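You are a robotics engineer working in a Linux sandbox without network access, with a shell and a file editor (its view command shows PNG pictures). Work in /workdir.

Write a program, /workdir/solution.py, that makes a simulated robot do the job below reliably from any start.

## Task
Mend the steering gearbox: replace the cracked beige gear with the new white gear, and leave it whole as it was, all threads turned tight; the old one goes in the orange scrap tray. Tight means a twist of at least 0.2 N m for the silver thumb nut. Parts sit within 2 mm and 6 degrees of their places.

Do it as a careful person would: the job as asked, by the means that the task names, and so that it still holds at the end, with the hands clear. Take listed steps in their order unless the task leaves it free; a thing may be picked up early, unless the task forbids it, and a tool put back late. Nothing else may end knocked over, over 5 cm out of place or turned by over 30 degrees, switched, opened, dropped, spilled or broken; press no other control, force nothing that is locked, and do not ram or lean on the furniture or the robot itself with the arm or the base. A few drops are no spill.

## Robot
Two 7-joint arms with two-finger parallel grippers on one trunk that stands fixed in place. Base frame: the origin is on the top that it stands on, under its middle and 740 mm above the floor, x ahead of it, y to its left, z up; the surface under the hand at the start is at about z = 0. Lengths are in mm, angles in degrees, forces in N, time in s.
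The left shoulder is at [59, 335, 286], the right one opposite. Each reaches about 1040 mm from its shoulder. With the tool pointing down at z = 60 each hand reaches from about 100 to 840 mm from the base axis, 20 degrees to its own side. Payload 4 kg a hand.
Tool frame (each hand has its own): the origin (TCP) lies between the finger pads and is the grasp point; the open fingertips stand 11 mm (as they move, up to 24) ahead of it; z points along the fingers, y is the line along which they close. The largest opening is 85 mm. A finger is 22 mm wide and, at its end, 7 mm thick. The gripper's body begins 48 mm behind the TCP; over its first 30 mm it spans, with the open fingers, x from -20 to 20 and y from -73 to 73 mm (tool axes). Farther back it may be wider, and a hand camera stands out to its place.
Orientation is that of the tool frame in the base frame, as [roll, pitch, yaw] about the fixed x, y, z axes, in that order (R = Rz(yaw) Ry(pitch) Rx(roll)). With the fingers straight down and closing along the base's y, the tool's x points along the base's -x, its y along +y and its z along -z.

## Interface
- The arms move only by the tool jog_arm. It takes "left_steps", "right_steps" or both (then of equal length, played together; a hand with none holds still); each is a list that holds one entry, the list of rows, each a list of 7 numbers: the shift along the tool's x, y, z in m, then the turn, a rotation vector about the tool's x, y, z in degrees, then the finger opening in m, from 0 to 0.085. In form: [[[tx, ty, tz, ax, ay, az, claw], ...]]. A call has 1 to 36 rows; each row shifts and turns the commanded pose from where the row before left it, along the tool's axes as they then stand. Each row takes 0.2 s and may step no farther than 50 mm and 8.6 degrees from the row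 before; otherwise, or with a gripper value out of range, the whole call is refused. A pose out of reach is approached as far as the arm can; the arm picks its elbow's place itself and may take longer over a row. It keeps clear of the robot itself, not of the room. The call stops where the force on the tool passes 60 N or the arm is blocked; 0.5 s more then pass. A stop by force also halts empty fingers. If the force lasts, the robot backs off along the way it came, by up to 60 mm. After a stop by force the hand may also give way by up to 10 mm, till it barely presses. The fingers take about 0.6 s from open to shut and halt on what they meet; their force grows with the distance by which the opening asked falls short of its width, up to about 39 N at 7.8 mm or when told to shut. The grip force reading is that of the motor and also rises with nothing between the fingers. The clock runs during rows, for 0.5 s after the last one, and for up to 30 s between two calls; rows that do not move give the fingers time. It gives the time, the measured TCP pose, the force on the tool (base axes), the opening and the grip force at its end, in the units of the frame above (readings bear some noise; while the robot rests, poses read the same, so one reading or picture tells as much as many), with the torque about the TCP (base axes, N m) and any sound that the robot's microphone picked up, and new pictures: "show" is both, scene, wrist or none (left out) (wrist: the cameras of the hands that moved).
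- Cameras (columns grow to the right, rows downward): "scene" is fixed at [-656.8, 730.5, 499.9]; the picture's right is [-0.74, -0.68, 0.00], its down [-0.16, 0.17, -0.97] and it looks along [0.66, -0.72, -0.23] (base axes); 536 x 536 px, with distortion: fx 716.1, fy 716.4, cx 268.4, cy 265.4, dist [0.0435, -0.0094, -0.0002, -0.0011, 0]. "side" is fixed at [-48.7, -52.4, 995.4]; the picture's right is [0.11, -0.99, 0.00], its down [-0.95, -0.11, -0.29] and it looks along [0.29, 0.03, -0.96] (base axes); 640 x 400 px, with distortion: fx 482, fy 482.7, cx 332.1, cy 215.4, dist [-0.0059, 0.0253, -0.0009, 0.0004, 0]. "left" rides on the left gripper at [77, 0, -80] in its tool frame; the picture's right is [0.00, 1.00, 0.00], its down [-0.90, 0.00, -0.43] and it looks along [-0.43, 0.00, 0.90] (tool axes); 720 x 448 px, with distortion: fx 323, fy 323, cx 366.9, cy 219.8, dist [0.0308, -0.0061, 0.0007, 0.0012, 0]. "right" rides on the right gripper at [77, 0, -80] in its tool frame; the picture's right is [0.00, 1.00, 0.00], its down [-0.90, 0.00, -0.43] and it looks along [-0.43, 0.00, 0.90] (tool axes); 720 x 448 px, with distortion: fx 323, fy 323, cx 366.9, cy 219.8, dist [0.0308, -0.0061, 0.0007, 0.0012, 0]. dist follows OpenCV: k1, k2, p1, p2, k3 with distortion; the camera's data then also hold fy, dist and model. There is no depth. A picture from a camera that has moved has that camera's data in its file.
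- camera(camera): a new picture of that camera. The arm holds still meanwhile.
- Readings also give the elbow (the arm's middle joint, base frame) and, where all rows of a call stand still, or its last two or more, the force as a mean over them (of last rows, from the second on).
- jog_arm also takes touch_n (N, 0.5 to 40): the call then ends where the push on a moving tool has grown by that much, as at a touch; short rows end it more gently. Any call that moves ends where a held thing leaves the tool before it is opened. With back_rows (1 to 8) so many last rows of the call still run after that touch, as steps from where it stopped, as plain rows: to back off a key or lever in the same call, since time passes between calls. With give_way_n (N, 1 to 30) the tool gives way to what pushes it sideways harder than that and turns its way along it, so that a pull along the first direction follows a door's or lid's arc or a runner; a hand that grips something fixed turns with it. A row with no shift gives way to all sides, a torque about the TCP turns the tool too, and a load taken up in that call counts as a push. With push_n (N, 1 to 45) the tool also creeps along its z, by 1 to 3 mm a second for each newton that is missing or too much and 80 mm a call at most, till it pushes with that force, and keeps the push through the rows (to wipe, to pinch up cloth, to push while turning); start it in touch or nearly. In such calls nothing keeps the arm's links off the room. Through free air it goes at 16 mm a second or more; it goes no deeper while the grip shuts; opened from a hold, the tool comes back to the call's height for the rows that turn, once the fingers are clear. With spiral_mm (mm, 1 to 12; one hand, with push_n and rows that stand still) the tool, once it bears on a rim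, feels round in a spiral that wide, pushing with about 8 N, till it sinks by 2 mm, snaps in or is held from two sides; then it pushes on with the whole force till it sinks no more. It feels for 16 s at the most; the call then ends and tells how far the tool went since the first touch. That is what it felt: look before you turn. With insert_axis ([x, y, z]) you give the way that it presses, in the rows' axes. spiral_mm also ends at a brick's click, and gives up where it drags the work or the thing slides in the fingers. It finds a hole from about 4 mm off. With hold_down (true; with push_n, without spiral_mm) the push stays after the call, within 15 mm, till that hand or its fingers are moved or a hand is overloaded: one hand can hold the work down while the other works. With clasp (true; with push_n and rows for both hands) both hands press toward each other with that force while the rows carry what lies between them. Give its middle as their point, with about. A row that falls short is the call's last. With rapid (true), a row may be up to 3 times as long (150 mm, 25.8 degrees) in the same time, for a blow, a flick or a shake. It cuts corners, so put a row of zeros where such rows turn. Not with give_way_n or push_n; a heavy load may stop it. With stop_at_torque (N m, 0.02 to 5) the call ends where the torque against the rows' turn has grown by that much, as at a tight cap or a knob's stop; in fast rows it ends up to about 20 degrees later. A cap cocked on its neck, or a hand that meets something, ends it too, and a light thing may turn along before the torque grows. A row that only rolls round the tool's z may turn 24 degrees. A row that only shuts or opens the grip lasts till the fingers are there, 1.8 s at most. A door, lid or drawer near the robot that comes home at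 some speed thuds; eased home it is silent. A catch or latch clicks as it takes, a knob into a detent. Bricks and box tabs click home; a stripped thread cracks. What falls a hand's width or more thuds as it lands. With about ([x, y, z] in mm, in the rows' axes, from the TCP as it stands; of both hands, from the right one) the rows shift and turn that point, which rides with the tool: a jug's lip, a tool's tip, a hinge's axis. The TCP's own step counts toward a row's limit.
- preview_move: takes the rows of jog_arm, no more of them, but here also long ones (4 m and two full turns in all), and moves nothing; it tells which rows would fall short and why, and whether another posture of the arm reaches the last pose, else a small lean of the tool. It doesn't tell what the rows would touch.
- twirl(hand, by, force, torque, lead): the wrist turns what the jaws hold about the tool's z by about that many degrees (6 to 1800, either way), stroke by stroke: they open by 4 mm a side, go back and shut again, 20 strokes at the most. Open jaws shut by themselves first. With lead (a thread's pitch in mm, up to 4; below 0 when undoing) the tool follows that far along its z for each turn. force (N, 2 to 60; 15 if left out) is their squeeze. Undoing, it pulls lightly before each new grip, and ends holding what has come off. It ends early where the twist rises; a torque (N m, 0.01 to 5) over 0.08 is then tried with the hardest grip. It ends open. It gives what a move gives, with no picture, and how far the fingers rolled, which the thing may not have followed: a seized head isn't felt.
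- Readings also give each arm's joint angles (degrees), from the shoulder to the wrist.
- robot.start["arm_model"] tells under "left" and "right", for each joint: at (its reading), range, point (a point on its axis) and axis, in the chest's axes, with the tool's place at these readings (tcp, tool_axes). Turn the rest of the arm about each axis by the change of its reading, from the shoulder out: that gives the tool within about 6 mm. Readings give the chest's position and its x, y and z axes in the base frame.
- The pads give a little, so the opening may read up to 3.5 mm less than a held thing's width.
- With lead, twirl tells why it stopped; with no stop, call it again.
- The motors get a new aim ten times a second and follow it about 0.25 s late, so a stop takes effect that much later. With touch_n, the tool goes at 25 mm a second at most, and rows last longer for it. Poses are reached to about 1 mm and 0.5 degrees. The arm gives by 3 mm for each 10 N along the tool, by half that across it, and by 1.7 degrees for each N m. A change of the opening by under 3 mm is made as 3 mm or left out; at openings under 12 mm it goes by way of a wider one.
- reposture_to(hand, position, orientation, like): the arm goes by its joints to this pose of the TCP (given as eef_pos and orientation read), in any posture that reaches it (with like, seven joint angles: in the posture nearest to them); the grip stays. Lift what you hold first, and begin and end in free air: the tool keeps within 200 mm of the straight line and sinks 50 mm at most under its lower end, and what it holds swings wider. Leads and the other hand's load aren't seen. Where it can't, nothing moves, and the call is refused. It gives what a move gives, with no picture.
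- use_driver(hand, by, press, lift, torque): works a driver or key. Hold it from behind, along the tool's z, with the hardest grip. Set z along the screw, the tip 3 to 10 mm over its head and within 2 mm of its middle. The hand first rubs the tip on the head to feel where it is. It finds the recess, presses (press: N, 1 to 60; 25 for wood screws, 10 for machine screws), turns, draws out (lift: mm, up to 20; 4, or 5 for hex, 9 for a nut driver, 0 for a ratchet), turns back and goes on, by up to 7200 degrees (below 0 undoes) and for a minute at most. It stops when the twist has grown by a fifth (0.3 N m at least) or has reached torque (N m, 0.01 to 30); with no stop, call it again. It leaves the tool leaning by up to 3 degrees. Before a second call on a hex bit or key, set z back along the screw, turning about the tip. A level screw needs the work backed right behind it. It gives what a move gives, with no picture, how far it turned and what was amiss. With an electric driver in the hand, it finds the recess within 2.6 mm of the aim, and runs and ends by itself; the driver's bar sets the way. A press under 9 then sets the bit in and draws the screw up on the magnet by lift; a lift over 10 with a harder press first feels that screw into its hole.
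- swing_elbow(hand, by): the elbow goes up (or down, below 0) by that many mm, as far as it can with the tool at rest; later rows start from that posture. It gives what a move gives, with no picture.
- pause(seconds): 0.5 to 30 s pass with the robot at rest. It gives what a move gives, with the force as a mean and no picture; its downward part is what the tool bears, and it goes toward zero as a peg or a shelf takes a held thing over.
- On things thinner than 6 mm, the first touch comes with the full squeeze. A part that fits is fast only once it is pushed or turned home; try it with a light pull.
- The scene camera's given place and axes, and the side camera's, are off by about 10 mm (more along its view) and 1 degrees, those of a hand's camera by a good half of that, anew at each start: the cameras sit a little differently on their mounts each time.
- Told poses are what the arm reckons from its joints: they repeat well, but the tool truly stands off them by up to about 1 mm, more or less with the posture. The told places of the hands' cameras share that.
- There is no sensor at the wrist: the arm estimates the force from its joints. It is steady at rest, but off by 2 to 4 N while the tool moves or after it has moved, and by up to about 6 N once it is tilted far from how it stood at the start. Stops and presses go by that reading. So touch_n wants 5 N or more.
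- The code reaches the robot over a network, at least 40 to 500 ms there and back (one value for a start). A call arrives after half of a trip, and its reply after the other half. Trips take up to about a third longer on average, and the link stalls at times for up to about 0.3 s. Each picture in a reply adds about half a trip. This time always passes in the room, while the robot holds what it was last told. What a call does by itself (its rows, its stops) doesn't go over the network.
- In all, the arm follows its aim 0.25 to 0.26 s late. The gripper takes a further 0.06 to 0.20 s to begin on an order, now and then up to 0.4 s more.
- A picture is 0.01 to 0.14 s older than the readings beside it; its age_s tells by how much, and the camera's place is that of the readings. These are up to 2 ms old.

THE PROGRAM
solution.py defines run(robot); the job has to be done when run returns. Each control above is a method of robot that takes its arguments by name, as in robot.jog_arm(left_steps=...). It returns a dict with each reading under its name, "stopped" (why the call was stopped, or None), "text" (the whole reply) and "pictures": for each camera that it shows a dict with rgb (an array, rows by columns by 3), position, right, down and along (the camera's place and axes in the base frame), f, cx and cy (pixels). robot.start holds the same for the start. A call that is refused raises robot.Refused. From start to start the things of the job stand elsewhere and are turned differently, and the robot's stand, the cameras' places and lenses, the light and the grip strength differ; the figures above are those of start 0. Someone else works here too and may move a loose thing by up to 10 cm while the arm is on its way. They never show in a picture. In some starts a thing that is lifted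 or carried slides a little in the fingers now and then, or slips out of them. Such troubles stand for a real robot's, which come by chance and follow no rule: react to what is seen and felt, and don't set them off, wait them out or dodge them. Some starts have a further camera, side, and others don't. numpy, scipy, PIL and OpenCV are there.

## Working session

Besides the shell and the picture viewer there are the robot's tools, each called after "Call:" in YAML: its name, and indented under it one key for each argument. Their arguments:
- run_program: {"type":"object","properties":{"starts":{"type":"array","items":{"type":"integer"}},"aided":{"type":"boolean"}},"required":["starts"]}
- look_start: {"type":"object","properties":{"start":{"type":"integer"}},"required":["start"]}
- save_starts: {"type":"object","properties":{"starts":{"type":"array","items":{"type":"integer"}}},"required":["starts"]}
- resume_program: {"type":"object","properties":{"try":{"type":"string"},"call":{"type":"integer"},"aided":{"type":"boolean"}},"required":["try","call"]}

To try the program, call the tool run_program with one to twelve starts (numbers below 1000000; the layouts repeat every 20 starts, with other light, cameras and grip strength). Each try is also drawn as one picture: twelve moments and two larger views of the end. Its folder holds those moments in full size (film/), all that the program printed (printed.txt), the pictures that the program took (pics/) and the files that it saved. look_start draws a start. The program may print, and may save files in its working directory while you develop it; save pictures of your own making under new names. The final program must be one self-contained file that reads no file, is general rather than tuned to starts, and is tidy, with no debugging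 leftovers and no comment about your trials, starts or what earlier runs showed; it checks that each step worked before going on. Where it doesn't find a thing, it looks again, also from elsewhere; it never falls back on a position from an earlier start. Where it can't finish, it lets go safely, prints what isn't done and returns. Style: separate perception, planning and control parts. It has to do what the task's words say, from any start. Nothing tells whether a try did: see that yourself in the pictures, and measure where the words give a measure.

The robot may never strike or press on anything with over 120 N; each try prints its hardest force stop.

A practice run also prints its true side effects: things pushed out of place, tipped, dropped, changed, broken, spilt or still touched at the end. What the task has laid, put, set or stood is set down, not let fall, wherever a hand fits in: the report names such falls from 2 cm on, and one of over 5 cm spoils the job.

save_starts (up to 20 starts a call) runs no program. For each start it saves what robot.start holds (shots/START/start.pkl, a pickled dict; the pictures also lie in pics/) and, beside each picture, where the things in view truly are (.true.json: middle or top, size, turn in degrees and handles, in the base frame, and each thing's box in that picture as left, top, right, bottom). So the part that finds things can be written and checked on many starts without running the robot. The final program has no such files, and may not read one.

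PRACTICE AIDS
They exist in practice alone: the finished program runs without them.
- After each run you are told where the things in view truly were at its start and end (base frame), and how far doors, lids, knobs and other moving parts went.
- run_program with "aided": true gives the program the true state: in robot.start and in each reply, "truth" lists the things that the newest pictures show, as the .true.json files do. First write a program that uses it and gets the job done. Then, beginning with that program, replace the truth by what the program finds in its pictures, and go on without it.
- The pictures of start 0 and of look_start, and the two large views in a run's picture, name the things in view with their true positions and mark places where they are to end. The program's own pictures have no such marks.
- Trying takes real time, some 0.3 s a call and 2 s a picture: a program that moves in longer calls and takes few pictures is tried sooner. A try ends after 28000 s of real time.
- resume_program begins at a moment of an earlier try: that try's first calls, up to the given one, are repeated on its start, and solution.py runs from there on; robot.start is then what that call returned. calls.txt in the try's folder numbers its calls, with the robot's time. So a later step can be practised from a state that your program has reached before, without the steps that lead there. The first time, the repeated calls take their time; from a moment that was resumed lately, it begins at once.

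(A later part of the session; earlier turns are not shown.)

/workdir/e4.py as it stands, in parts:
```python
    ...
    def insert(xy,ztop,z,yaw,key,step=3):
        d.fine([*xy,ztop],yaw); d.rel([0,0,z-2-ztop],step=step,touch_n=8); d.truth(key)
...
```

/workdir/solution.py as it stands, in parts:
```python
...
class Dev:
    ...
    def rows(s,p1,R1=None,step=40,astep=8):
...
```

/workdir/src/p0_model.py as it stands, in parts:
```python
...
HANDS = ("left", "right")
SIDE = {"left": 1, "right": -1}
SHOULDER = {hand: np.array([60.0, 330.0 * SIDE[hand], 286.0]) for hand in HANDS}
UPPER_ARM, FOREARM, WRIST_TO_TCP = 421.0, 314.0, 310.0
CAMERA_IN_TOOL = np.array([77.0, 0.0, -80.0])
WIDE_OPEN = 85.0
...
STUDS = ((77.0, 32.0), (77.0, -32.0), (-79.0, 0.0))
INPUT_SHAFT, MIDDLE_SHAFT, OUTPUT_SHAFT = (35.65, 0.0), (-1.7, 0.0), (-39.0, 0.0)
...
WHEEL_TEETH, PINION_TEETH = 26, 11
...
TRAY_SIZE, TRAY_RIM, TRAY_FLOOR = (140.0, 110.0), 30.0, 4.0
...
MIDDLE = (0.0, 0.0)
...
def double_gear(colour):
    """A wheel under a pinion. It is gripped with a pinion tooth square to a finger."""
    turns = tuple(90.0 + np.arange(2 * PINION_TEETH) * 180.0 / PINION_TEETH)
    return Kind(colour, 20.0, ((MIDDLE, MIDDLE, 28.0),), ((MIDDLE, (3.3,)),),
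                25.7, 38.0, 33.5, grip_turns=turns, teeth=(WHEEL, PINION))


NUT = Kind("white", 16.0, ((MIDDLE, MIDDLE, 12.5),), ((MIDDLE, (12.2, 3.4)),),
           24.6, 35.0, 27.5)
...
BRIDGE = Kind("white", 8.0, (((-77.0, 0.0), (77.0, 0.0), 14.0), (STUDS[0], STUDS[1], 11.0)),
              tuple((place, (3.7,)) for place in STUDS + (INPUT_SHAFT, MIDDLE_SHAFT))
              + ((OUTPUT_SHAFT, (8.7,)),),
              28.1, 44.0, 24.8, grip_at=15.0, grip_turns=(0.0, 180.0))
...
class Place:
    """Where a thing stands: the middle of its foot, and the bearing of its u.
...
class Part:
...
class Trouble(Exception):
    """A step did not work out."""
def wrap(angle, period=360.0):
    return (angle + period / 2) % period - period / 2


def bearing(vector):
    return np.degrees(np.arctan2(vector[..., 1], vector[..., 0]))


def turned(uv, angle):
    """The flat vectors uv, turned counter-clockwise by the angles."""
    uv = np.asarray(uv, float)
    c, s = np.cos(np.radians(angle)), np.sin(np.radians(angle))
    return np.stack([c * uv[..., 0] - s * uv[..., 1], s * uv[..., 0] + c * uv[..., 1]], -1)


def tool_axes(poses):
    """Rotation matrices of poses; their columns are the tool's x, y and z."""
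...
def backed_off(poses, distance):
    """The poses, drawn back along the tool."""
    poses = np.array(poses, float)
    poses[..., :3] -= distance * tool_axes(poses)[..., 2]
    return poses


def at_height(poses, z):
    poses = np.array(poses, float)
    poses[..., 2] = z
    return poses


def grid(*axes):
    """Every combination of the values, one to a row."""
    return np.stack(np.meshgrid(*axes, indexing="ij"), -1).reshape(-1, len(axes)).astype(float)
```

```bash
cd /workdir; python3 - <<'E'
import pickle,numpy as np
from scipy.spatial.transform import Rotation as Rot
for r in ('002','004','005'):
  for e in pickle.load(open(f'runs/{r}_start0/pics.pkl','rb'))[:12]:
    h=e['cam']; d=e['state']; p=e['pic']
    if h not in ('left','right'): continue
    R=Rot.from_euler('xyz',d[h+'_orientation'],degrees=True).as_matrix()
    A=np.array([p['right'],p['down'],p['along']]).T
    print(r,np.round(R.T@(np.array(p['position'])-d[h+'_eef_pos']),2), np.round(R.T@A[:,2],4),np.round(R.T@A[:,0],4), d[h+'_eef_pos'],d[h+'_orientation'][2],p['position'],p['age_s'])
E
```

```text
002 [ 76.16  -0.26 -79.63] [-0.4295  0.      0.9031] [6.e-04 1.e+00 3.e-04] [249.1, -0.4, 300.1] 180.0 [172.8  -0.8 379.6] 0.095
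002 [ 76.5   -0.16 -79.9 ] [-4.303e-01 -7.000e-04  9.028e-01] [1.e-04 1.e+00 6.e-04] [220.1, -14.6, 200.9] 180.0 [143.6 -14.9 280.8] 0.075
002 [ 7.61e+01 -6.00e-02 -8.00e+01] [-0.4295 -0.001   0.903 ] [4.0e-04 1.0e+00 1.2e-03] [219.2, -14.8, 149.3] 180.0 [143.1 -15.  229.3] 0.09
002 [ 76.12  -0.38 -79.97] [-4.292e-01 -5.000e-04  9.032e-01] [0.e+00 1.e+00 6.e-04] [201.2, 62.3, 149.7] -180.0 [124.8  62.2 229.4] 0.104
002 [ 76.66   0.47 -79.84] [-4.305e-01 -8.000e-04  9.026e-01] [7.0e-04 1.0e+00 1.2e-03] [200.4, 19.6, 150.3] 89.9 [201.7  96.4 230. ] 0.078
002 [ 76.47   0.33 -79.77] [-4.294e-01 -8.000e-04  9.031e-01] [-1.300e-03  9.999e-01  3.000e-04] [201.3, 20.0, 152.0] 34.1 [264.3  63.1 231.9] 0.099
002 [ 77.44   0.49 -79.86] [-0.431   0.      0.9023] [-2.e-04  1.e+00 -2.e-04] [200.6, 20.4, 151.3] 33.7 [264.6  63.  231.7] 0.091
002 [ 76.48  -0.23 -79.93] [-4.297e-01 -2.000e-04  9.030e-01] [6.e-04 1.e+00 4.e-04] [202.3, 265.5, 150.5] 179.8 [126.1 265.4 230.7] 0.088
002 [ 76.48  -0.23 -79.93] [-4.300e-01 -2.000e-04  9.028e-01] [-4.e-04  1.e+00  0.e+00] [202.5, 265.2, 150.6] 179.8 [126.3 265.1 230.8] 0.08
004 [ 77.49   0.75 -79.83] [-4.311e-01  5.000e-04  9.023e-01] [ 4.e-04  1.e+00 -3.e-04] [231.7, 61.8, 142.5] 30.0 [298.8 100.  222.6] 0.102
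004 [ 76.36   0.1  -79.33] [-4.292e-01 -2.000e-04  9.032e-01] [3.e-04 1.e+00 4.e-04] [301.0, 199.0, 101.0] 180.0 [224.5 199.1 180.2] 0.094
004 [ 77.57   0.31 -79.9 ] [-4.300e-01  7.000e-04  9.029e-01] [ 5.e-04  1.e+00 -5.e-04] [167.5, 61.1, 142.3] 30.0 [234.9  99.5 222.2] 0.09
004 [ 76.4   -0.37 -79.7 ] [-0.429   0.0012  0.9033] [ 1.7e-03  1.0e+00 -6.0e-04] [300.4, 150.4, 100.1] 179.8 [224.  150.3 179.8] 0.08
004 [ 77.21   0.61 -80.  ] [-0.4308  0.0013  0.9024] [ 9.0000e-04  1.0001e+00 -8.0000e-04] [199.7, -93.3, 142.4] 29.9 [266.8 -55.1 222.4] 0.101
004 [ 76.34  -0.12 -80.07] [-4.294e-01 -9.000e-04  9.032e-01] [3.e-04 1.e+00 1.e-03] [350.2, 199.7, 100.4] 180.0 [274.  199.3 180.6] 0.082
004 [ 7.659e+01  2.000e-02 -7.950e+01] [-0.4298 -0.002   0.903 ] [-9.0e-04  1.0e+00  1.8e-03] [219.0, -15.0, 169.7] -179.8 [142.  -15.8 248.8] 0.079
004 [ 76.22  -0.29 -80.07] [-4.297e-01 -8.000e-04  9.030e-01] [9.0e-04 1.0e+00 1.3e-03] [198.8, 61.3, 149.3] -179.9 [122.3  60.6 229.1] 0.105
004 [ 76.94  -0.42 -80.16] [-0.4288 -0.0013  0.9034] [-0.      1.      0.0015] [199.0, -1.0, 149.8] -90.0 [199.  -77.8 230.1] 0.092
004 [ 77.14  -0.39 -79.86] [-0.4295  0.0014  0.9032] [ 1.e-03  1.e+00 -9.e-04] [199.2, -0.4, 116.0] -90.1 [198.9 -77.4 196. ] 0.087
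004 [ 76.74  -0.76 -79.76] [-4.294e-01  8.000e-04  9.032e-01] [-3.e-04  1.e+00 -1.e-03] [199.1, -1.3, 146.2] -90.0 [199.3 -77.9 226.1] 0.075
004 [ 77.24  -0.82 -80.06] [-0.4308  0.0011  0.9025] [-2.0e-04  1.0e+00 -1.2e-03] [399.5, 330.5, 169.8] -90.0 [399.9 253.4 250. ] 0.082
005 [ 77.22  -0.43 -79.5 ] [-4.303e-01  4.000e-04  9.027e-01] [-3.e-04  1.e+00 -7.e-04] [200.2, -53.8, 116.7] -89.9 [ 200.9 -130.6  196.6] 0.075
005 [ 76.82  -0.73 -80.  ] [-4.300e-01  2.000e-04  9.029e-01] [-0.e+00  1.e+00 -2.e-04] [199.8, -54.6, 148.5] -89.9 [ 200.8 -131.   228.9] 0.08
005 [ 77.32  -0.53 -79.8 ] [-4.308e-01 -2.000e-04  9.025e-01] [-3.e-04  1.e+00  1.e-04] [200.0, -53.9, 116.0] -89.9 [ 200.8 -130.8  196.2] 0.078
005 [ 77.02  -0.47 -80.  ] [-4.301e-01  8.000e-04  9.028e-01] [ 6.e-04  1.e+00 -5.e-04] [329.7, 480.1, 90.6] -89.9 [330.3 403.5 171. ] 0.105
005 [ 77.43  -0.67 -80.41] [-4.293e-01  1.000e-04  9.032e-01] [6.e-04 1.e+00 1.e-04] [198.5, -15.8, 128.0] -82.1 [210.  -92.8 208. ] 0.074
005 [ 77.16  -0.76 -79.87] [-0.4301  0.0015  0.9028] [ 9.000e-04  9.999e-01 -1.200e-03] [200.0, -16.7, 98.1] -82.1 [211.4 -93.3 177.7] 0.095
005 [ 77.13  -0.43 -79.67] [-4.300e-01  5.000e-04  9.029e-01] [ 1.1e-03  1.0e+00 -1.0e-04] [200.2, -17.3, 139.9] -82.1 [211.4 -93.9 219.3] 0.09
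005 [ 77.49  -0.64 -79.81] [-0.4295  0.0015  0.9031] [ 0.0014  1.     -0.0011] [399.2, 479.5, 90.6] -82.1 [410.4 402.4 170. ] 0.095
005 [ 76.97  -0.62 -79.76] [-4.301e-01  7.000e-04  9.028e-01] [ 9.e-04  1.e+00 -3.e-04] [199.8, 19.8, 130.6] -81.9 [211.1 -56.2 210.5] 0.104
005 [ 77.21  -0.6  -79.73] [-0.4302  0.0011  0.9027] [ 1.4e-03  1.0e+00 -6.0e-04] [200.5, 20.6, 89.8] -81.9 [211.8 -55.5 169.8] 0.075
005 [ 77.18  -0.41 -79.73] [-4.303e-01  8.000e-04  9.027e-01] [ 0.0015  1.     -0.    ] [200.2, 21.3, 142.7] -81.9 [211.3 -54.8 222.7] 0.097
005 [ 77.57  -0.53 -80.16] [-4.292e-01  3.000e-04  9.033e-01] [1.4000e-03 1.0001e+00 3.0000e-04] [199.6, -30.6, 150.7] -81.9 [ 210.9 -107.2  231. ] 0.078
```

```bash
cd /workdir/src && cat > p2_planning.py <<'E'
# ======================================================================================
# Planning
# ======================================================================================

HOVER = 75.0         # how far the hand stands off a grip to look and to travel
FINGERTIP = 23.5     # ahead of the TCP, with the fingers on a part
MAX_ROLL = 135.0     # of the hand from the bearing of its arm
LEANS = (0.0, 8.0, -8.0, 16.0, -16.0, 24.0, -24.0, 32.0, -32.0)


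@dataclass
class Prism:
    """An upright solid over a rectangle that is grown by the rounding."""
    middle: tuple
    half: tuple
    rounding: float
    bottom: float
    top: float
    yaw: float = 0.0

    def distance(self, points):
        q = np.abs(turned(points[..., :2] - self.middle[:2], -self.yaw)) - self.half
        u, v, z = q[..., 0], q[..., 1], points[..., 2]
        flat = (np.hypot(np.maximum(u, 0), np.maximum(v, 0))
                + np.minimum(np.maximum(u, v), 0) - self.rounding)
        upright = np.maximum(self.bottom - z, z - self.top)
        return (np.hypot(np.maximum(flat, 0), np.maximum(upright, 0))
                + np.minimum(np.maximum(flat, upright), 0))


@dataclass
class Rod:
    start: np.ndarray
    end: np.ndarray
    radius: float

    def distance(self, points):
        along, offset = self.end - self.start, points - self.start
        share = np.clip(offset @ along / (along @ along), 0, 1)
        return np.linalg.norm(offset - share[..., None] * along, axis=-1) - self.radius


class Relief:
    """Things of unknown kind, given by their heights over the cells of the map."""

    def __init__(self, heights):
        levels = np.arange(0, MAP_TOP + 1, MAP_CELL)
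        free = heights[..., None] <= levels
        self.field = (ndimage.distance_transform_edt(free) - 0.5) * MAP_CELL

    def distance(self, points):
        cells = (points - (MAP_X[0], MAP_Y[0], 0)) / MAP_CELL
        inside = ndimage.map_coordinates(self.field, np.moveaxis(cells, -1, 0), order=1,
                                         mode="nearest")
        return np.maximum(inside, points[..., 2] - MAP_TOP)


def stand_solids():
    """The fixed parts of the robot: its mast and the columns of its arms."""
    return [Prism(MIDDLE, (0, 0), 50, 0, 85), Prism((-17.5, 0), (92.5, 30), 0, 85, 112),
            Rod(np.array([0.0, 0, 108]), np.array([-155.0, 0, 750]), 22),
            *(Prism(SHOULDER[hand], (0, 0), 50, 0, 335) for hand in HANDS)]


def arm_solids(hand, first_joint, elbow, pose):
    wrist = backed_off(pose, WRIST_TO_TCP)[:3]
    return [Prism(SHOULDER[hand], (26, 47), 20, 240, 335, -SIDE[hand] * first_joint),
            Rod(SHOULDER[hand] + (0, 0, 60), elbow, 52), Rod(elbow, wrist, 50),
            Rod(wrist, backed_off(pose, 60)[:3], 105)]


def part_solids(kind, place):
    bottom = place.foot[2]
    return [Prism(place.point(np.add(a, b) / 2), (np.hypot(*np.subtract(b, a)) / 2, 0), radius,
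                  bottom, bottom + kind.height, place.yaw + bearing(np.subtract(b, a)))
            for a, b, radius in kind.outline]


def gearbox_solids(gearbox):
    middle, yaw = gearbox.foot, gearbox.yaw
    return [Prism(middle, (122, 12), 0, 0, 8, yaw), Prism(middle, (102, 51), 0, 0, 10, yaw),
            Prism(middle, (96, 43), 0, 0, 54, yaw), Prism(middle, (50, 0), 29, 0, 110, yaw),
            *(Prism(gearbox.point(stud), (0, 0), 14, 0, 116) for stud in STUDS),
            Prism(gearbox.point((77, 0)), (12, 32), 0, 0, 100, yaw)]


def tray_solids(tray):
    return [Prism(tray.foot, np.divide(TRAY_SIZE, 2), 0, 0, TRAY_RIM, tray.yaw)]


def hand_balls(opening):
    """Balls (x, y, z, radius) in the tool's frame that stand for the hand and its wrist."""
    half, knuckle = opening / 2, 64 + 9 * opening / WIDE_OPEN
    tip = FINGERTIP + 0.5 - 13 * (opening / WIDE_OPEN) ** 2.5
    sides = np.array([-1, 1])
    return np.vstack([
        grid((-7, 7), sides * (half + 5), np.linspace(-12, tip - 4, 4), [5]),
        grid((-8, 8), sides * (half + 17), (-17, -32), [10]),
        grid((-10, 10), np.linspace(10 - knuckle, knuckle - 10, 7), (-53, -70), [12]),
        grid((71, 84, 96), (-8, 8), (-83, -95, -107), [10]),
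        grid((-50, -36), (-10, 10), (-91, -103, -114), [10]),
        grid((50, 72), (-32, -11, 11, 32), [-157], [15]),
        grid([0], [0], np.linspace(-115, -WRIST_TO_TCP, 8), [46])])


def part_balls(kind):
    """Balls in the part's own frame along its edge, at the level of its foot."""
    rims = [point + turned((radius - 4, 0), np.arange(0, 360, 30 if a == b else 90))
            for a, b, radius in kind.outline
            for point in np.linspace(a, b, 1 + int(np.hypot(*np.subtract(b, a)) / 20))]
    rims = np.vstack(rims)
    return np.column_stack([rims, np.full((len(rims), 2), 4.0)])


@dataclass
class Hold:
    """How a part hangs in a hand: its foot from the TCP (out, left, up), and its yaw."""
    offset: np.ndarray
    yaw: float
    lean: float

    @staticmethod
    def of(pose, place, lean):
        shift = place.foot - pose[:3]
        return Hold(np.append(turned(shift[:2], -pose[3]), shift[2]), place.yaw - pose[3], lean)

    def place_at(self, pose):
        return Place(Place(pose[:3], pose[3]).point(self.offset[:2], self.offset[2]),
                     pose[3] + self.yaw)

    def poses_for(self, feet, headings):
        """Poses with these headings that bring the part's foot to these points."""
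        headings = np.atleast_1d(headings).astype(float)
        poses = np.empty((len(headings), 5))
        poses[:, :3] = feet - np.array([0, 0, self.offset[2]])
        poses[:, :2] -= turned(self.offset[:2], headings)
        poses[:, 3], poses[:, 4] = headings, self.lean
        return poses

    def balls(self, kind):
        """The part's balls in the tool's frame."""
        balls = part_balls(kind)
        balls[:, :2] = turned(balls[:, :2], self.yaw)
        balls[:, :3] = (balls[:, :3] + self.offset) @ tool_axes(np.array([0, 0, 0, 0, self.lean]))
        return balls


def nominal_hold(kind, lean, turn=0.0):
    """A grip with the heading `turn` off the part's yaw. A leaning pad has a low corner,
    which stays as high as a level pad's edge and comes near the part's middle."""
    touch = np.array([-np.clip(0.3 * lean, -6, 6), 0, FINGERTIP])
    height = kind.grip_height - FINGERTIP + (11 - abs(touch[0])) * abs(np.sin(np.radians(lean)))
    offset = tool_axes(np.array([0, 0, 0, 0, lean])) @ touch
    return Hold(offset - np.append(turned((kind.grip_at, 0), -turn), height), -turn, lean)


def arm_bearing(hand, poses):
    return bearing(backed_off(poses, WRIST_TO_TCP)[..., :3] - SHOULDER[hand])


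def unwound(hand, poses):
    """The same poses, with their headings within half a turn of the arm's bearing."""
    poses, middle = np.array(poses, float), arm_bearing(hand, poses)
    poses[..., 3] = middle + wrap(poses[..., 3] - middle)
    return poses


def reach_margin(hand, poses, max_roll=MAX_ROLL):
    """Roughly how many mm the poses lie inside what the arm reaches with its elbow up."""
    arm = backed_off(poses, WRIST_TO_TCP)[..., :3] - SHOULDER[hand]
    span, radial = np.linalg.norm(arm, axis=-1), np.hypot(arm[..., 0], arm[..., 1])
    corner = np.clip((FOREARM ** 2 + span ** 2 - UPPER_ARM ** 2) / (2 * FOREARM * span), -1, 1)
    slope = np.arctan2(arm[..., 2], radial) - np.arccos(corner)
    forearm = np.concatenate([arm[..., :2] * (np.cos(slope) / radial)[..., None],
                              np.sin(slope)[..., None]], -1)
    bend = np.degrees(np.arccos(np.clip((forearm * tool_axes(poses)[..., 2]).sum(-1), -1, 1)))
    roll = np.abs(wrap(poses[..., 3] - bearing(arm)))
    return np.minimum.reduce([span - 255, 715 - span, radial - 140, 2 * (112 - bend),
                              2 * (max_roll - roll), 2 * (140 - np.abs(bearing(arm)))])


def stepped(path, shift, turn):
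    """The poses along a path of straight legs, at most that far apart, less the first."""
    steps = []
    for a, b in zip(path, path[1:]):
        count = max(np.linalg.norm((b - a)[:3]) / shift, np.linalg.norm((b - a)[3:]) / turn, 1)
        steps.extend(np.linspace(a, b, 1 + int(np.ceil(count)))[1:])
    return np.array(steps)


class Planner:
    """Chooses poses and paths that a hand reaches and that keep it clear of the solids."""

    def __init__(self):
        everywhere = Prism(MIDDLE, (2000, 2000), 0, 0, MAP_TOP)
        self.solids = {"stand": stand_solids(), "unknown": [everywhere]}

    def distance(self, points, without=()):
        nearest = np.full(points.shape[:-1], np.inf)
        for name, solids in self.solids.items():
            for solid in solids if name not in without else ():
                nearest = np.minimum(nearest, solid.distance(points))
        return nearest

    def clearance(self, hand, poses, balls, without=()):
        points = poses[..., None, :3] + balls[:, :3] @ np.swapaxes(tool_axes(poses), -1, -2)
        return (self.distance(points, (hand, *without)) - balls[:, 3]).min(-1)

    def best(self, hand, poses, costs, balls, without=(), approach=0.0, least=3.0, ample=25.0):
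        """The cheapest pose that can be reached along the tool, as (cost, pose), or None."""
        ways = np.stack([backed_off(poses, d) for d in np.linspace(0, approach, 1 + int(approach / 25))])
        margin = reach_margin(hand, ways).min(0)
        costs = costs + 0.3 * np.maximum(0, 40 - margin)
        order = [i for i in np.argsort(costs) if margin[i] >= 0 and np.isfinite(costs[i])]
        found = None
        for first in range(0, min(len(order), 900), 30):
            some = order[first:first + 30]
            if found and found[0] <= costs[some[0]]:
                break
            room = self.clearance(hand, ways[:, some], balls, without).min(0)
            total = np.where(room >= least, costs[some] + 2 * np.maximum(0, ample - room), np.inf)
            if total.min() < (found[0] if found else np.inf):
                found = total.min(), unwound(hand, poses[some[total.argmin()]])
        return found

    def route(self, hand, start, goal, balls):
        """A path up, across and down; the lowest and plainest one with room to spare."""
        goal = unwound(hand, goal)
        ends = np.array([start, goal])
        wanted = min(20.0, self.clearance(hand, ends, balls).min() - 1)
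        reach = min(0.0, reach_margin(hand, ends, 360).min() - 1)
        lowest = max(start[2], goal[2])
        best_room, best_path = -np.inf, None
        for z in np.arange(lowest, max(lowest + 1, 430), 45):
            for across in self.crossings(hand, at_height(start, z), at_height(goal, z)):
                path = [start, *across, goal]
                poses = stepped(path, 20, 10)
                if reach_margin(hand, poses, 360).min() < reach:
                    continue
                room = self.clearance(hand, poses, balls).min()
                if room >= wanted:
                    return path
                if room > best_room:
                    best_room, best_path = room, path
        if best_room < min(2.0, wanted):
            raise Trouble(f"the {hand} hand has no free way to {goal[:3].round()}")
        return best_path

    @staticmethod
    def crossings(hand, a, b):
        """Level ways from a to b: straight, round the arm's column, and bowed to the front;
        turning the hand on the way, before it or after it."""
        share = np.linspace(0, 1, 7)[:, None]
        straight = a + share * (b - a)
        ends = np.array([a, b])[:, :2] - SHOULDER[hand][:2]
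        radius, angle = (np.linspace(*v, 7) for v in (np.hypot(*ends.T), bearing(ends)))
        round_about = straight.copy()
        round_about[:, :2] = SHOULDER[hand][:2] + turned(np.outer(radius, (1, 0)), angle)
        bowed = [straight + np.sin(np.pi * share) * (out, 0, 0, 0, 0) for out in (80, 180)]
        for way in (straight, round_about, *bowed):
            yield way
        for way in (straight, round_about, *bowed):
            for kept in (a, b):
                fixed = np.column_stack([way[:, :3], np.tile(kept[3:], (7, 1))])
                if np.abs(fixed[:, 3] - arm_bearing(hand, fixed)).max() <= MAX_ROLL + 10:
                    yield np.vstack([a, fixed, b])

    @staticmethod
    def rest_pose(hand, work):
        """Out to the hand's own side, with its arm pointing away from the work."""
        away = SIDE[hand] * bearing(SHOULDER[hand] - work)
        angle = SIDE[hand] * np.clip(away % 360, 60, 112)
        return np.array([*(SHOULDER[hand][:2] + turned((340, 0), angle)), 380, angle, 0])

    def viewpoint(self, hand, target, z, balls, heading, insist=0.02):
        """A pose at this height, with about this heading, that has the target in view."""
        spread = np.linspace(-0.9, 0.9, 19) * (z + 80 - target[2])
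        poses = grid(target[0] + spread, target[1] + spread, [z], heading + np.arange(0, 360, 20), [0])
        seen = np.einsum("ni,nij->nj", target - poses[:, :3], tool_axes(poses)) - CAMERA_IN_TOOL
        inward = np.degrees(np.arctan2(-seen[:, 0], seen[:, 2]))
        aside = np.abs(np.degrees(np.arctan2(seen[:, 1], seen[:, 2])))
        costs = np.abs(inward - 17) + aside + insist * np.abs(wrap(poses[:, 3] - heading))
        costs[(inward < 5) | (inward > 40) | (aside > 30)] = np.inf
        found = self.best(hand, poses, costs, balls, least=12)
        return found and found[1]

    def grasp(self, hand, part, place, leans, heading, without=(), axis=None):
        """The best grip on a part, as (cost, pose, hold), or None; along the axis, if given."""
        kind, options = part.kind, []
        turns = np.array(kind.grip_turns or np.arange(0, 360, 10.0))
        if axis is not None:
            turns = turns[np.abs(wrap(place.yaw + turns - axis, 180)) < 15]
        for lean in leans:
            poses = np.vstack([nominal_hold(kind, lean, turn).poses_for(place.foot, place.yaw + turn)
                               for turn in turns])
            poses = unwound(hand, poses)
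            costs = (abs(lean) + 0.04 * np.abs(poses[:, 3] - heading)
                     + 0.04 * np.abs(poses[:, 3] - arm_bearing(hand, poses)))
            balls = hand_balls(kind.opening)
            if kind is not BRIDGE:
                balls = np.vstack([balls, nominal_hold(kind, lean).balls(kind)])
            found = self.best(hand, poses, costs, balls, (part.name, *without), HOVER)
            if found:
                options.append((*found, Hold.of(found[1], place, lean)))
        return min(options, key=lambda option: option[0], default=None)

    def sweep(self, hand, point):
        """The widest range of headings that the hand can turn through over a nut."""
        middle = bearing(point - SHOULDER[hand])
        poses = grid(*point[:, None], middle + np.arange(1 - MAX_ROLL, MAX_ROLL, 4), [0])
        free = np.ones(len(poses), bool)
        for rise in (0, 8):
            raised = backed_off(poses, rise)
            free &= reach_margin(hand, raised) >= 0
            free &= self.clearance(hand, raised, hand_balls(NUT.opening), ["gearbox"]) >= 6
        runs, count = ndimage.label(free)
        if not count:
            return None
        headings = poses[runs == 1 + np.bincount(runs)[1:].argmax(), 3]
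        return (headings[0], headings[-1]) if headings[-1] - headings[0] >= 60 else None

    def parking(self, hand, part, hold, pose, taker=None):
        """A pose near this one that stands the held part on free mat; with a taker (hand,
        lean), where that hand can pick it up."""
        kind = part.kind
        feet = grid(np.arange(0, 620, 20), np.arange(-700, 701, 20), [0])
        narrowest = max(radius for _, _, radius in kind.outline)
        feet = feet[self.distance(feet + (0, 0, 5), HANDS) >= narrowest + 28]
        if taker:
            upright = np.column_stack([feet + (0, 0, kind.grip_height),
                                       bearing(feet - SHOULDER[taker[0]]), np.zeros(len(feet))])
            feet = feet[np.minimum(*(reach_margin(taker[0], backed_off(upright, d))
                                     for d in (0, HOVER))) >= 30]
        headings = np.arange(0, 360, 15.0)
        poses = unwound(hand, hold.poses_for(np.repeat(feet, len(headings), 0), np.tile(headings, len(feet))))
        costs = (0.1 * np.linalg.norm(poses[:, :2] - pose[:2], axis=1)
                 + 0.03 * np.abs(poses[:, 3] - pose[3])
                 + 0.06 * np.abs(poses[:, 3] - arm_bearing(hand, poses)))
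        usable = reach_margin(hand, poses) >= 20
        usable[usable] = self.clearance(hand, poses[usable], hold.balls(kind)[::3], HANDS) >= 28
        balls = np.vstack([hand_balls(kind.opening), hold.balls(kind)])
        found = self.best(hand, poses[usable], costs[usable], balls, approach=HOVER, least=15, ample=35)
        return found and found[1]

    def into_tray(self, hand, kind, hold, tray, heading):
        """The best pose that stands the held part in the tray, as (cost, pose), or None."""
        slack = np.divide(TRAY_SIZE, 2) - kind.radius - 14
        options = grid(*(np.linspace(-s, s, 5) for s in slack), np.arange(0, 360, 15))
        feet = np.array([tray.point(uv, TRAY_FLOOR) for uv in options[:, :2]])
        poses = unwound(hand, hold.poses_for(feet, options[:, 2]))
        costs = (0.4 * np.hypot(options[:, 0], options[:, 1]) + abs(hold.lean)
                 + 0.04 * np.abs(poses[:, 3] - heading))
        balls = np.vstack([hand_balls(kind.opening), hold.balls(kind)])
        return self.best(hand, poses, costs, balls, ["tray"], HOVER)

    def onto_seat(self, hand, part, hold, gearbox, heading):
        """The pose that seats the held gear or bridge; a gear's wheel then meshes."""
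        seat = part.seat(gearbox)
        turns = np.arange(WHEEL_TEETH) * 360 / WHEEL_TEETH if part.kind.teeth else np.zeros(1)
        headings = seat.yaw - hold.yaw + turns
        poses = unwound(hand, hold.poses_for(seat.foot, headings))
        askew = np.abs(wrap(headings - gearbox.yaw, 180))
        costs = np.where(askew < 15, 0.3 * askew + 0.04 * np.abs(poses[:, 3] - heading), np.inf)
        found = self.best(hand, poses, costs, hand_balls(part.kind.opening), ["gearbox"], HOVER)
        return found and found[1]


E
cat > p3_control.py <<'E'
# ======================================================================================
# Control
# ======================================================================================

MAX_ROWS = 36


class Link:
    """The robot and its newest readings."""

    def __init__(self, robot):
        self.robot, self.state = robot, robot.start

    def jog(self, hand, rows, **options):
        try:
            self.state = self.robot.jog_arm(**{f"{hand}_steps": [rows]}, **options)
        except self.robot.Refused as refusal:
            raise Trouble(f"a move of the {hand} hand was refused: {refusal}") from refusal
        return self.state["stopped"]

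    def picture(self, camera):
        return self.robot.camera(camera=camera)["pictures"][camera]


class Arm:
    """Turns poses into the rows of jog_arm, keeping track of the pose that it aims at."""

    def __init__(self, link, hand):
        self.link, self.hand = link, hand
        self.opening = WIDE_OPEN
        self.aim, self.aim_axes = self.position, self.axes

    def reading(self, name):
        return np.array(self.link.state[f"{self.hand}_{name}"], float)

    @property
    def position(self):
        return self.reading("eef_pos")

    @property
    def axes(self):
        return Rotation.from_euler("xyz", self.reading("orientation"), degrees=True)

    @property
    def width(self):
        return float(self.reading("gripper_width"))

    @property
    def pose(self):
        """The measured pose; the last joint tells which way round the hand has turned."""
        _, y, z = self.axes.as_matrix().T
        heading = np.degrees(np.arctan2(y[0], -y[1]))
        lean = np.degrees(np.arctan2(z[:2] @ turned((1, 0), heading), -z[2]))
        pose = np.array([*self.position, heading, lean])
        about = arm_bearing(self.hand, pose) - SIDE[self.hand] * self.reading("joint angles")[6]
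        pose[3] = about + wrap(heading - about)
        return pose

    def solids(self):
        return arm_solids(self.hand, self.reading("joint angles")[0], self.reading("elbow"), self.pose)

    def row(self, shift=(0, 0, 0), turn=(0, 0, 0)):
        """A row in the tool's axes, with the aim moved on by it."""
        self.aim = self.aim + self.aim_axes.apply(shift)
        self.aim_axes = self.aim_axes * Rotation.from_rotvec(turn, degrees=True)
        return [float(v) for v in (*np.divide(shift, 1000), *turn, self.opening / 1000)]

    def row_to(self, pose):
        back, axes = self.aim_axes.inv(), Rotation.from_matrix(tool_axes(pose))
        return self.row(back.apply(pose[:3] - self.aim), (back * axes).as_rotvec(degrees=True))

    def grip_row(self, opening):
        self.opening = opening
        return self.row()

    def roll_rows(self, angle, step=24.0, lead=0.0):
        """Rows that turn the hand clockwise, sinking by the lead in each turn."""
        count = max(1, int(np.ceil(abs(angle) / step)))
        return [self.row((0, 0, lead * angle / 360 / count), (0, 0, angle / count)) for _ in range(count)]

    def play(self, rows, **options):
        """Runs the rows and tells why they were stopped, if they were. The aim is then drawn
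        toward the measured pose, so that the next move makes up for what this one lacked."""
        for first in range(0, len(rows), MAX_ROWS):
            stopped = self.link.jog(self.hand, rows[first:first + MAX_ROWS], **options)
            if stopped:
                break
        shift, turn = self.position - self.aim, self.aim_axes.inv() * self.axes
        astray = np.linalg.norm(shift) > 8 or np.degrees(turn.magnitude()) > 4
        share = 1.0 if stopped or astray or "push_n" in options else 0.6
        self.aim = self.aim + share * shift
        self.aim_axes = self.aim_axes * Rotation.from_rotvec(share * turn.as_rotvec())
        if stopped and not options or astray and not stopped and "push_n" not in options:
            raise Trouble(f"the {self.hand} hand did not get there: {stopped or 'out of reach'}")
        return stopped

    def follow(self, path, step=42.0, **options):
        return self.play([self.row_to(pose) for pose in stepped(path, step, 7.5)], **options)

    def move(self, pose, step=42.0, **options):
        return self.follow([self.pose, pose], step, **options)

    def settle(self, pose, tolerance=0.45):
        """Goes to a pose, and corrects until the hand reads within the tolerance of it."""
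        for _ in range(5):
            self.move(pose)
            error = self.pose - pose
            if np.hypot(*error[:2]) < tolerance and abs(error[3]) < tolerance:
                return

    def lower(self, pose, force=7.0):
        """Goes slowly toward a pose; tells whether something was touched on the way."""
        return bool(self.move(pose, 4.0, touch_n=force))

    def grip(self, opening):
        self.play([self.grip_row(opening)])

    def feel_for_hole(self, reach):
        self.play([self.row(), self.row()], push_n=8, spiral_mm=reach)


class HandCamera:
    """Takes pictures with a hand's camera, placed in the same frame as that hand's poses."""

    def __init__(self, link, arm):
        self.link, self.arm = link, arm
        self.mount = Mount()
        self.offsets = []

    def look(self):
        picture = self.link.picture(self.arm.hand)
        expected = self.arm.position + self.arm.axes.apply(CAMERA_IN_TOOL)
        self.offsets.append(picture["position"] - expected)
        return View(picture, self.mount, np.median(self.offsets, axis=0))


E
cat > p1_perception.py <<'E'
# ======================================================================================
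# Perception
# ======================================================================================

MAP_CELL, MAP_TOP = 10.0, 280.0
MAP_X, MAP_Y = np.arange(-250, 751, MAP_CELL), np.arange(-800, 801, MAP_CELL)


class Mount:
    """How a hand's camera sits off its given place: a shift and a turn in its own axes."""

    def __init__(self):
        self.error = np.zeros(6)


class View:
    def __init__(self, picture, mount, offset=0.0):
        self.picture, self.mount, self.offset = picture, mount, offset


E
cat > dev_rec.py <<'E'


# ---- development only: records every call -------------------------------------------
import pickle as _pickle, time as _time, traceback as _traceback
class Recorder:
    def __init__(s, robot):
        s._r=robot; s.Refused=robot.Refused; s.start=robot.start; s._f=open('log.pkl','wb'); s._n=0; s._t=open('trace.txt','w')
        s._save('start',{},robot.start)
    def _save(s,name,kw,rep):
        rep=dict(rep)
        if rep.get('pictures'):
            rep['pictures']={c:{**p,'rgb':cv2.imencode('.png',p['rgb'])[1]} for c,p in rep['pictures'].items()}
        _pickle.dump((name,kw,rep),s._f); s._f.flush()
        if name=='jog_arm':
            h='left' if 'left_steps' in kw else 'right'; l=rep; o=l[h+'_orientation']
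            opt={k:v for k,v in kw.items() if not k.endswith('steps')}
            print(f"#{s._n} {l['t']:.0f} {h[0]} n{len(kw[h+'_steps'][0])} {opt or ''} p{l[h+'_eef_pos']} o{[round(o[0]%360-180,1),o[1],o[2]]} F{l[h+'_ft_force']} Tz{l[h+'_wrist_torque'][2]} w{l[h+'_gripper_width']} q{np.round(l[h+'_joint angles']).astype(int).tolist()} {l['stopped'] or ''} {l.get('sound') or ''}".replace(', ',','),file=s._t,flush=True)
        else: print(f"#{s._n} {name} {kw}",file=s._t,flush=True)
    def note(s,*a): print('   ',*a,file=s._t,flush=True)
    def __getattr__(s,name):
        def f(**kw):
            rep=getattr(s._r,name)(**kw); s._n+=1; s._save(name,kw,rep); return rep
        return f
E
cat > dev_collect.py <<'E'
def run(robot):
    robot=Recorder(robot)
    try: collect(robot)
    except Exception: print(_traceback.format_exc())
def collect(robot):
    link=Link(robot); arms={h:Arm(link,h) for h in HANDS}; cams={h:HandCamera(link,arms[h]) for h in HANDS}; plan=Planner()
    T={}
    def truth(rep):
        for t in rep.get('truth') or []: T[t['name']]=t
    truth(robot.start)
    def look(h):
        truth(robot.camera(camera=h))
    def go(h,pose):
        for k in HANDS: plan.solids[k]=arms[k].solids()
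        arms[h].follow(plan.route(h,arms[h].pose,np.array(pose,float),hand_balls(arms[h].opening)))
    for h in HANDS:
        go(h,[430,SIDE[h]*480,380,0,0]); look(h)
    for h in HANDS:
        go(h,[430,SIDE[h]*120,380,0,0]); look(h)
        go(h,plan.rest_pose(h,np.array([250,0,0.]))); look(h)
    b=T['silver bridge plate']; box=Place(np.array([*b['centre'][:2],0.]),b['yaw']+180)
    tr=T['orange scrap tray']; tray=Place(np.array([*tr['centre'][:2],0.]),tr['yaw'])
    lf=T['gearbox leaflet']
    plan.solids['gearbox']=gearbox_solids(box); plan.solids['tray']=tray_solids(tray)
    plan.solids['unknown']=[Prism(lf['centre'],(210,97-75*z/265),0,0,z+30,lf['yaw']) for z in range(0,265,30)]
    w=T['new white gear']; white=Part('white',double_gear('white'),INPUT_SHAFT,56,False,Place(np.array([*w['centre'][:2],0.]),w['yaw']))
    for h in HANDS:
        o=[k for k in HANDS if k!=h][0]
        go(o,plan.rest_pose(o,box.foot))
        mid=bearing(box.foot-SHOULDER[h])
        for rel,z in ((-110,205),(-35,270),(35,205),(110,240)):
            for k in HANDS: plan.solids[k]=arms[k].solids()
            p=plan.viewpoint(h,box.foot+(0,0,116),z,hand_balls(85),mid+rel,0.3)
            robot.note('view',h,rel,p)
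            if p is not None: go(h,p); look(h)
        g=plan.grasp(h,white,white.place,LEANS,arms[h].pose[3]); robot.note('grasp',h,g)
        if g:
            arms[h].opening=38; go(h,backed_off(g[1],HOVER)); look(h)
            go(h,backed_off(g[1],HOVER+25)); arms[h].opening=85
        go(h,plan.rest_pose(h,box.foot))
    print('t',link.state['t'])
E
cat p0_model.py p1_perception.py p2_planning.py p3_control.py dev_rec.py dev_collect.py > ../solution.py
cat > /workdir/fake.py <<'E'
"""kinematic stand-in for planning tests"""
import numpy as np, pickle, glob, json
from scipy.spatial.transform import Rotation as Rot
class Refused(Exception): pass
class Fake:
    Refused=Refused
    def __init__(s,n):
        d=pickle.load(open(f'/workdir/shots/{n}/start.pkl','rb')); th={}
        for f in glob.glob(f'/workdir/shots/{n}/pics/*.true.json'):
            for t in json.load(open(f))['things']: th[t['name']]=t
        s.truth=list(th.values()); d['truth']=s.truth; s.start=d; s.s={k:v for k,v in d.items() if k!='pictures'}
    def camera(s,camera): return {'pictures':{camera:s.start['pictures'][camera]},'truth':s.truth}
    def jog_arm(s,**k):
        h='left' if 'left_steps' in k else 'right'; side=1 if h=='left' else -1; st=s.s=dict(s.s)
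        p=np.array(st[h+'_eef_pos'],float); R=Rot.from_euler('xyz',st[h+'_orientation'],degrees=True); q=list(st[h+'_joint angles'])
        sh=np.array([60,330*side,286.])
        def rel():
            M=R.as_matrix(); w=p-310*M[:,2]-sh; return np.degrees(np.arctan2(M[0,1],-M[1,1])-np.arctan2(w[1],w[0])),w
        assert len(k[h+'_steps'][0])<=36
        for r in k[h+'_steps'][0]:
            assert np.linalg.norm(r[:3])<=0.05 and (np.linalg.norm(r[3:6])<=8.6 or (r[3]==r[4]==0 and abs(r[5])<=24.0001)),r
            r0=rel()[0]; p=p+R.apply(r[:3])*1000; R=R*Rot.from_rotvec(r[3:6],degrees=True); st['t']+=0.2
            r1=rel()[0]; r0u=-side*q[6]; r0u=r0u+(r0-r0u+180)%360-180; q[6]=-side*(r0u+(r1-r0+180)%360-180); st[h+'_gripper_width']=r[6]*1000
        w=rel()[1]; d=np.linalg.norm(w); az=np.arctan2(w[1],w[0]); el=np.arcsin(w[2]/d)+np.arccos(np.clip((421**2+d*d-314**2)/(2*421*d),-1,1))
        q[0]=-side*np.degrees(az); st[h+'_elbow']=(sh+421*np.array([np.cos(el)*np.cos(az),np.cos(el)*np.sin(az),np.sin(el)])).tolist()
        st['t']+=0.7; st[h+'_eef_pos']=p.round(1).tolist(); st[h+'_orientation']=R.as_euler('xyz',degrees=True).round(1).tolist(); st[h+'_joint angles']=q
        return st
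E
mkdir -p /tmp/t && cd /tmp/t && cat > t.py <<'E'
import sys,time; sys.path.insert(0,'/workdir')
import solution as S, fake
for n in map(int,sys.argv[1:]):
    t=time.time(); print('==',n); S.run(fake.Fake(n)); print(''.join(l[:170].rstrip()+'\n' for l in open('trace.txt') if l.startswith(' ')),time.time()-t)
E
python3 t.py 0 1 9 2>&1 | sed 's/np.float64//g; s/  */ /g'
```

```text
== 0
Traceback (most recent call last):
 File "/workdir/solution.py", line 699, in run
 try: collect(robot)
 ~~~~~~~^^^^^^^
 File "/workdir/solution.py", line 736, in collect
 go(h,plan.rest_pose(h,box.foot))
 ~~^^^^^^^^^^^^^^^^^^^^^^^^^^^^^^
 File "/workdir/solution.py", line 711, in go
 arms[h].follow(plan.route(h,arms[h].pose,np.array(pose,float),hand_balls(arms[h].opening)))
 ~~~~~~~~~~^^^^^^^^^^^^^^^^^^^^^^^^^^^^^^^^^^^^^^^^^^^^^^^^^^^^^^^^^^^^^^^^^
 File "/workdir/solution.py", line 416, in route
 raise Trouble(f"the {hand} hand has no free way to {goal[:3].round()}")
solution.Trouble: the right hand has no free way to [ -67. -645. 380.]

 view left -110 [ 216.9 -15. 205. -177.9128284 0. ]
 view left -35 [ 200. -15. 270. -102.9128284 0. ]
 view left 35 [183.1 1.9 205. -32.9128284 0. ]
 view left 110 [200. -15. 240. 42.0871716 0. ]
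 grasp left ((33.19596848510185), array([189.7921615 , 264.50275153, 35.94242133, -21.54545455,
 -24. ]), Hold(offset=array([-4.07703837e+00, 5.77315973e-15, -3.59424213e+01]), yaw=(24.545454545454497), lean=-24.0))
 view right -110 [183.1 1.9 205. -43.96248897 0. ]
 view right -35 [200. -15. 270. 31.03751103 0. ]
 view right 35 [200. -31.9 205. 101.03751103 0. ]
 view right 110 [220.4 -15. 240. 176.03751103 0. ]
 grasp right ((7.958879683197129), array([186. , 266. , 33.5 , 27.54545455,
 0. ]), Hold(offset=array([ 0. , 0. , -33.5]), yaw=(-24.54545454545456), lean=0.0))
 1.6116948127746582
== 1
Traceback (most recent call last):
 File "/workdir/solution.py", line 699, in run
 try: collect(robot)
 ~~~~~~~^^^^^^^
 File "/workdir/solution.py", line 731, in collect
 if p is not None: go(h,p); look(h)
 ~~^^^^^
 File "/workdir/solution.py", line 711, in go
 arms[h].follow(plan.route(h,arms[h].pose,np.array(pose,float),hand_balls(arms[h].opening)))
 ~~~~~~~~~~^^^^^^^^^^^^^^^^^^^^^^^^^^^^^^^^^^^^^^^^^^^^^^^^^^^^^^^^^^^^^^^^^
 File "/workdir/solution.py", line 416, in route
 raise Trouble(f"the {hand} hand has no free way to {goal[:3].round()}")
solution.Trouble: the right hand has no free way to [283. 302. 205.]

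 view left -110 [ 316.9 301.9 205. -120.61965528 0. ]
 view left -35 [300. 285. 270. -45.61965528 0. ]
 view left 35 [283.1 268.1 205. 24.38034472 0. ]
 view left 110 [300. 264.6 240. 99.38034472 0. ]
 grasp left ((73.4987382291169), array([175.6567227 , 280.82394558, 35.75824217, -77. ,
 -32. ]), Hold(offset=array([-7.36481413e+00, 2.44249065e-15, -3.57582422e+01]), yaw=(-90.00000000000001), lean=-32.0))
 view right -110 [283.1 301.9 205. -41.31791228 0. ]
 0.7264657020568848
== 9
t 96.00000000000074
 view left -110 [ 216.9 -15. 205. -177.9128284 0. ]
 view left -35 [ 200. -15. 270. -102.9128284 0. ]
 view left 35 [183.1 1.9 205. -32.9128284 0. ]
 view left 110 [200. -15. 240. 42.0871716 0. ]
 grasp left None
 view right -110 [183.1 1.9 205. -43.96248897 0. ]
 view right -35 [200. -15. 270. 31.03751103 0. ]
 view right 35 [200. -31.9 205. 101.03751103 0. ]
 view right 110 [220.4 -15. 240. 176.03751103 0. ]
 grasp right None
 1.1905686855316162
```

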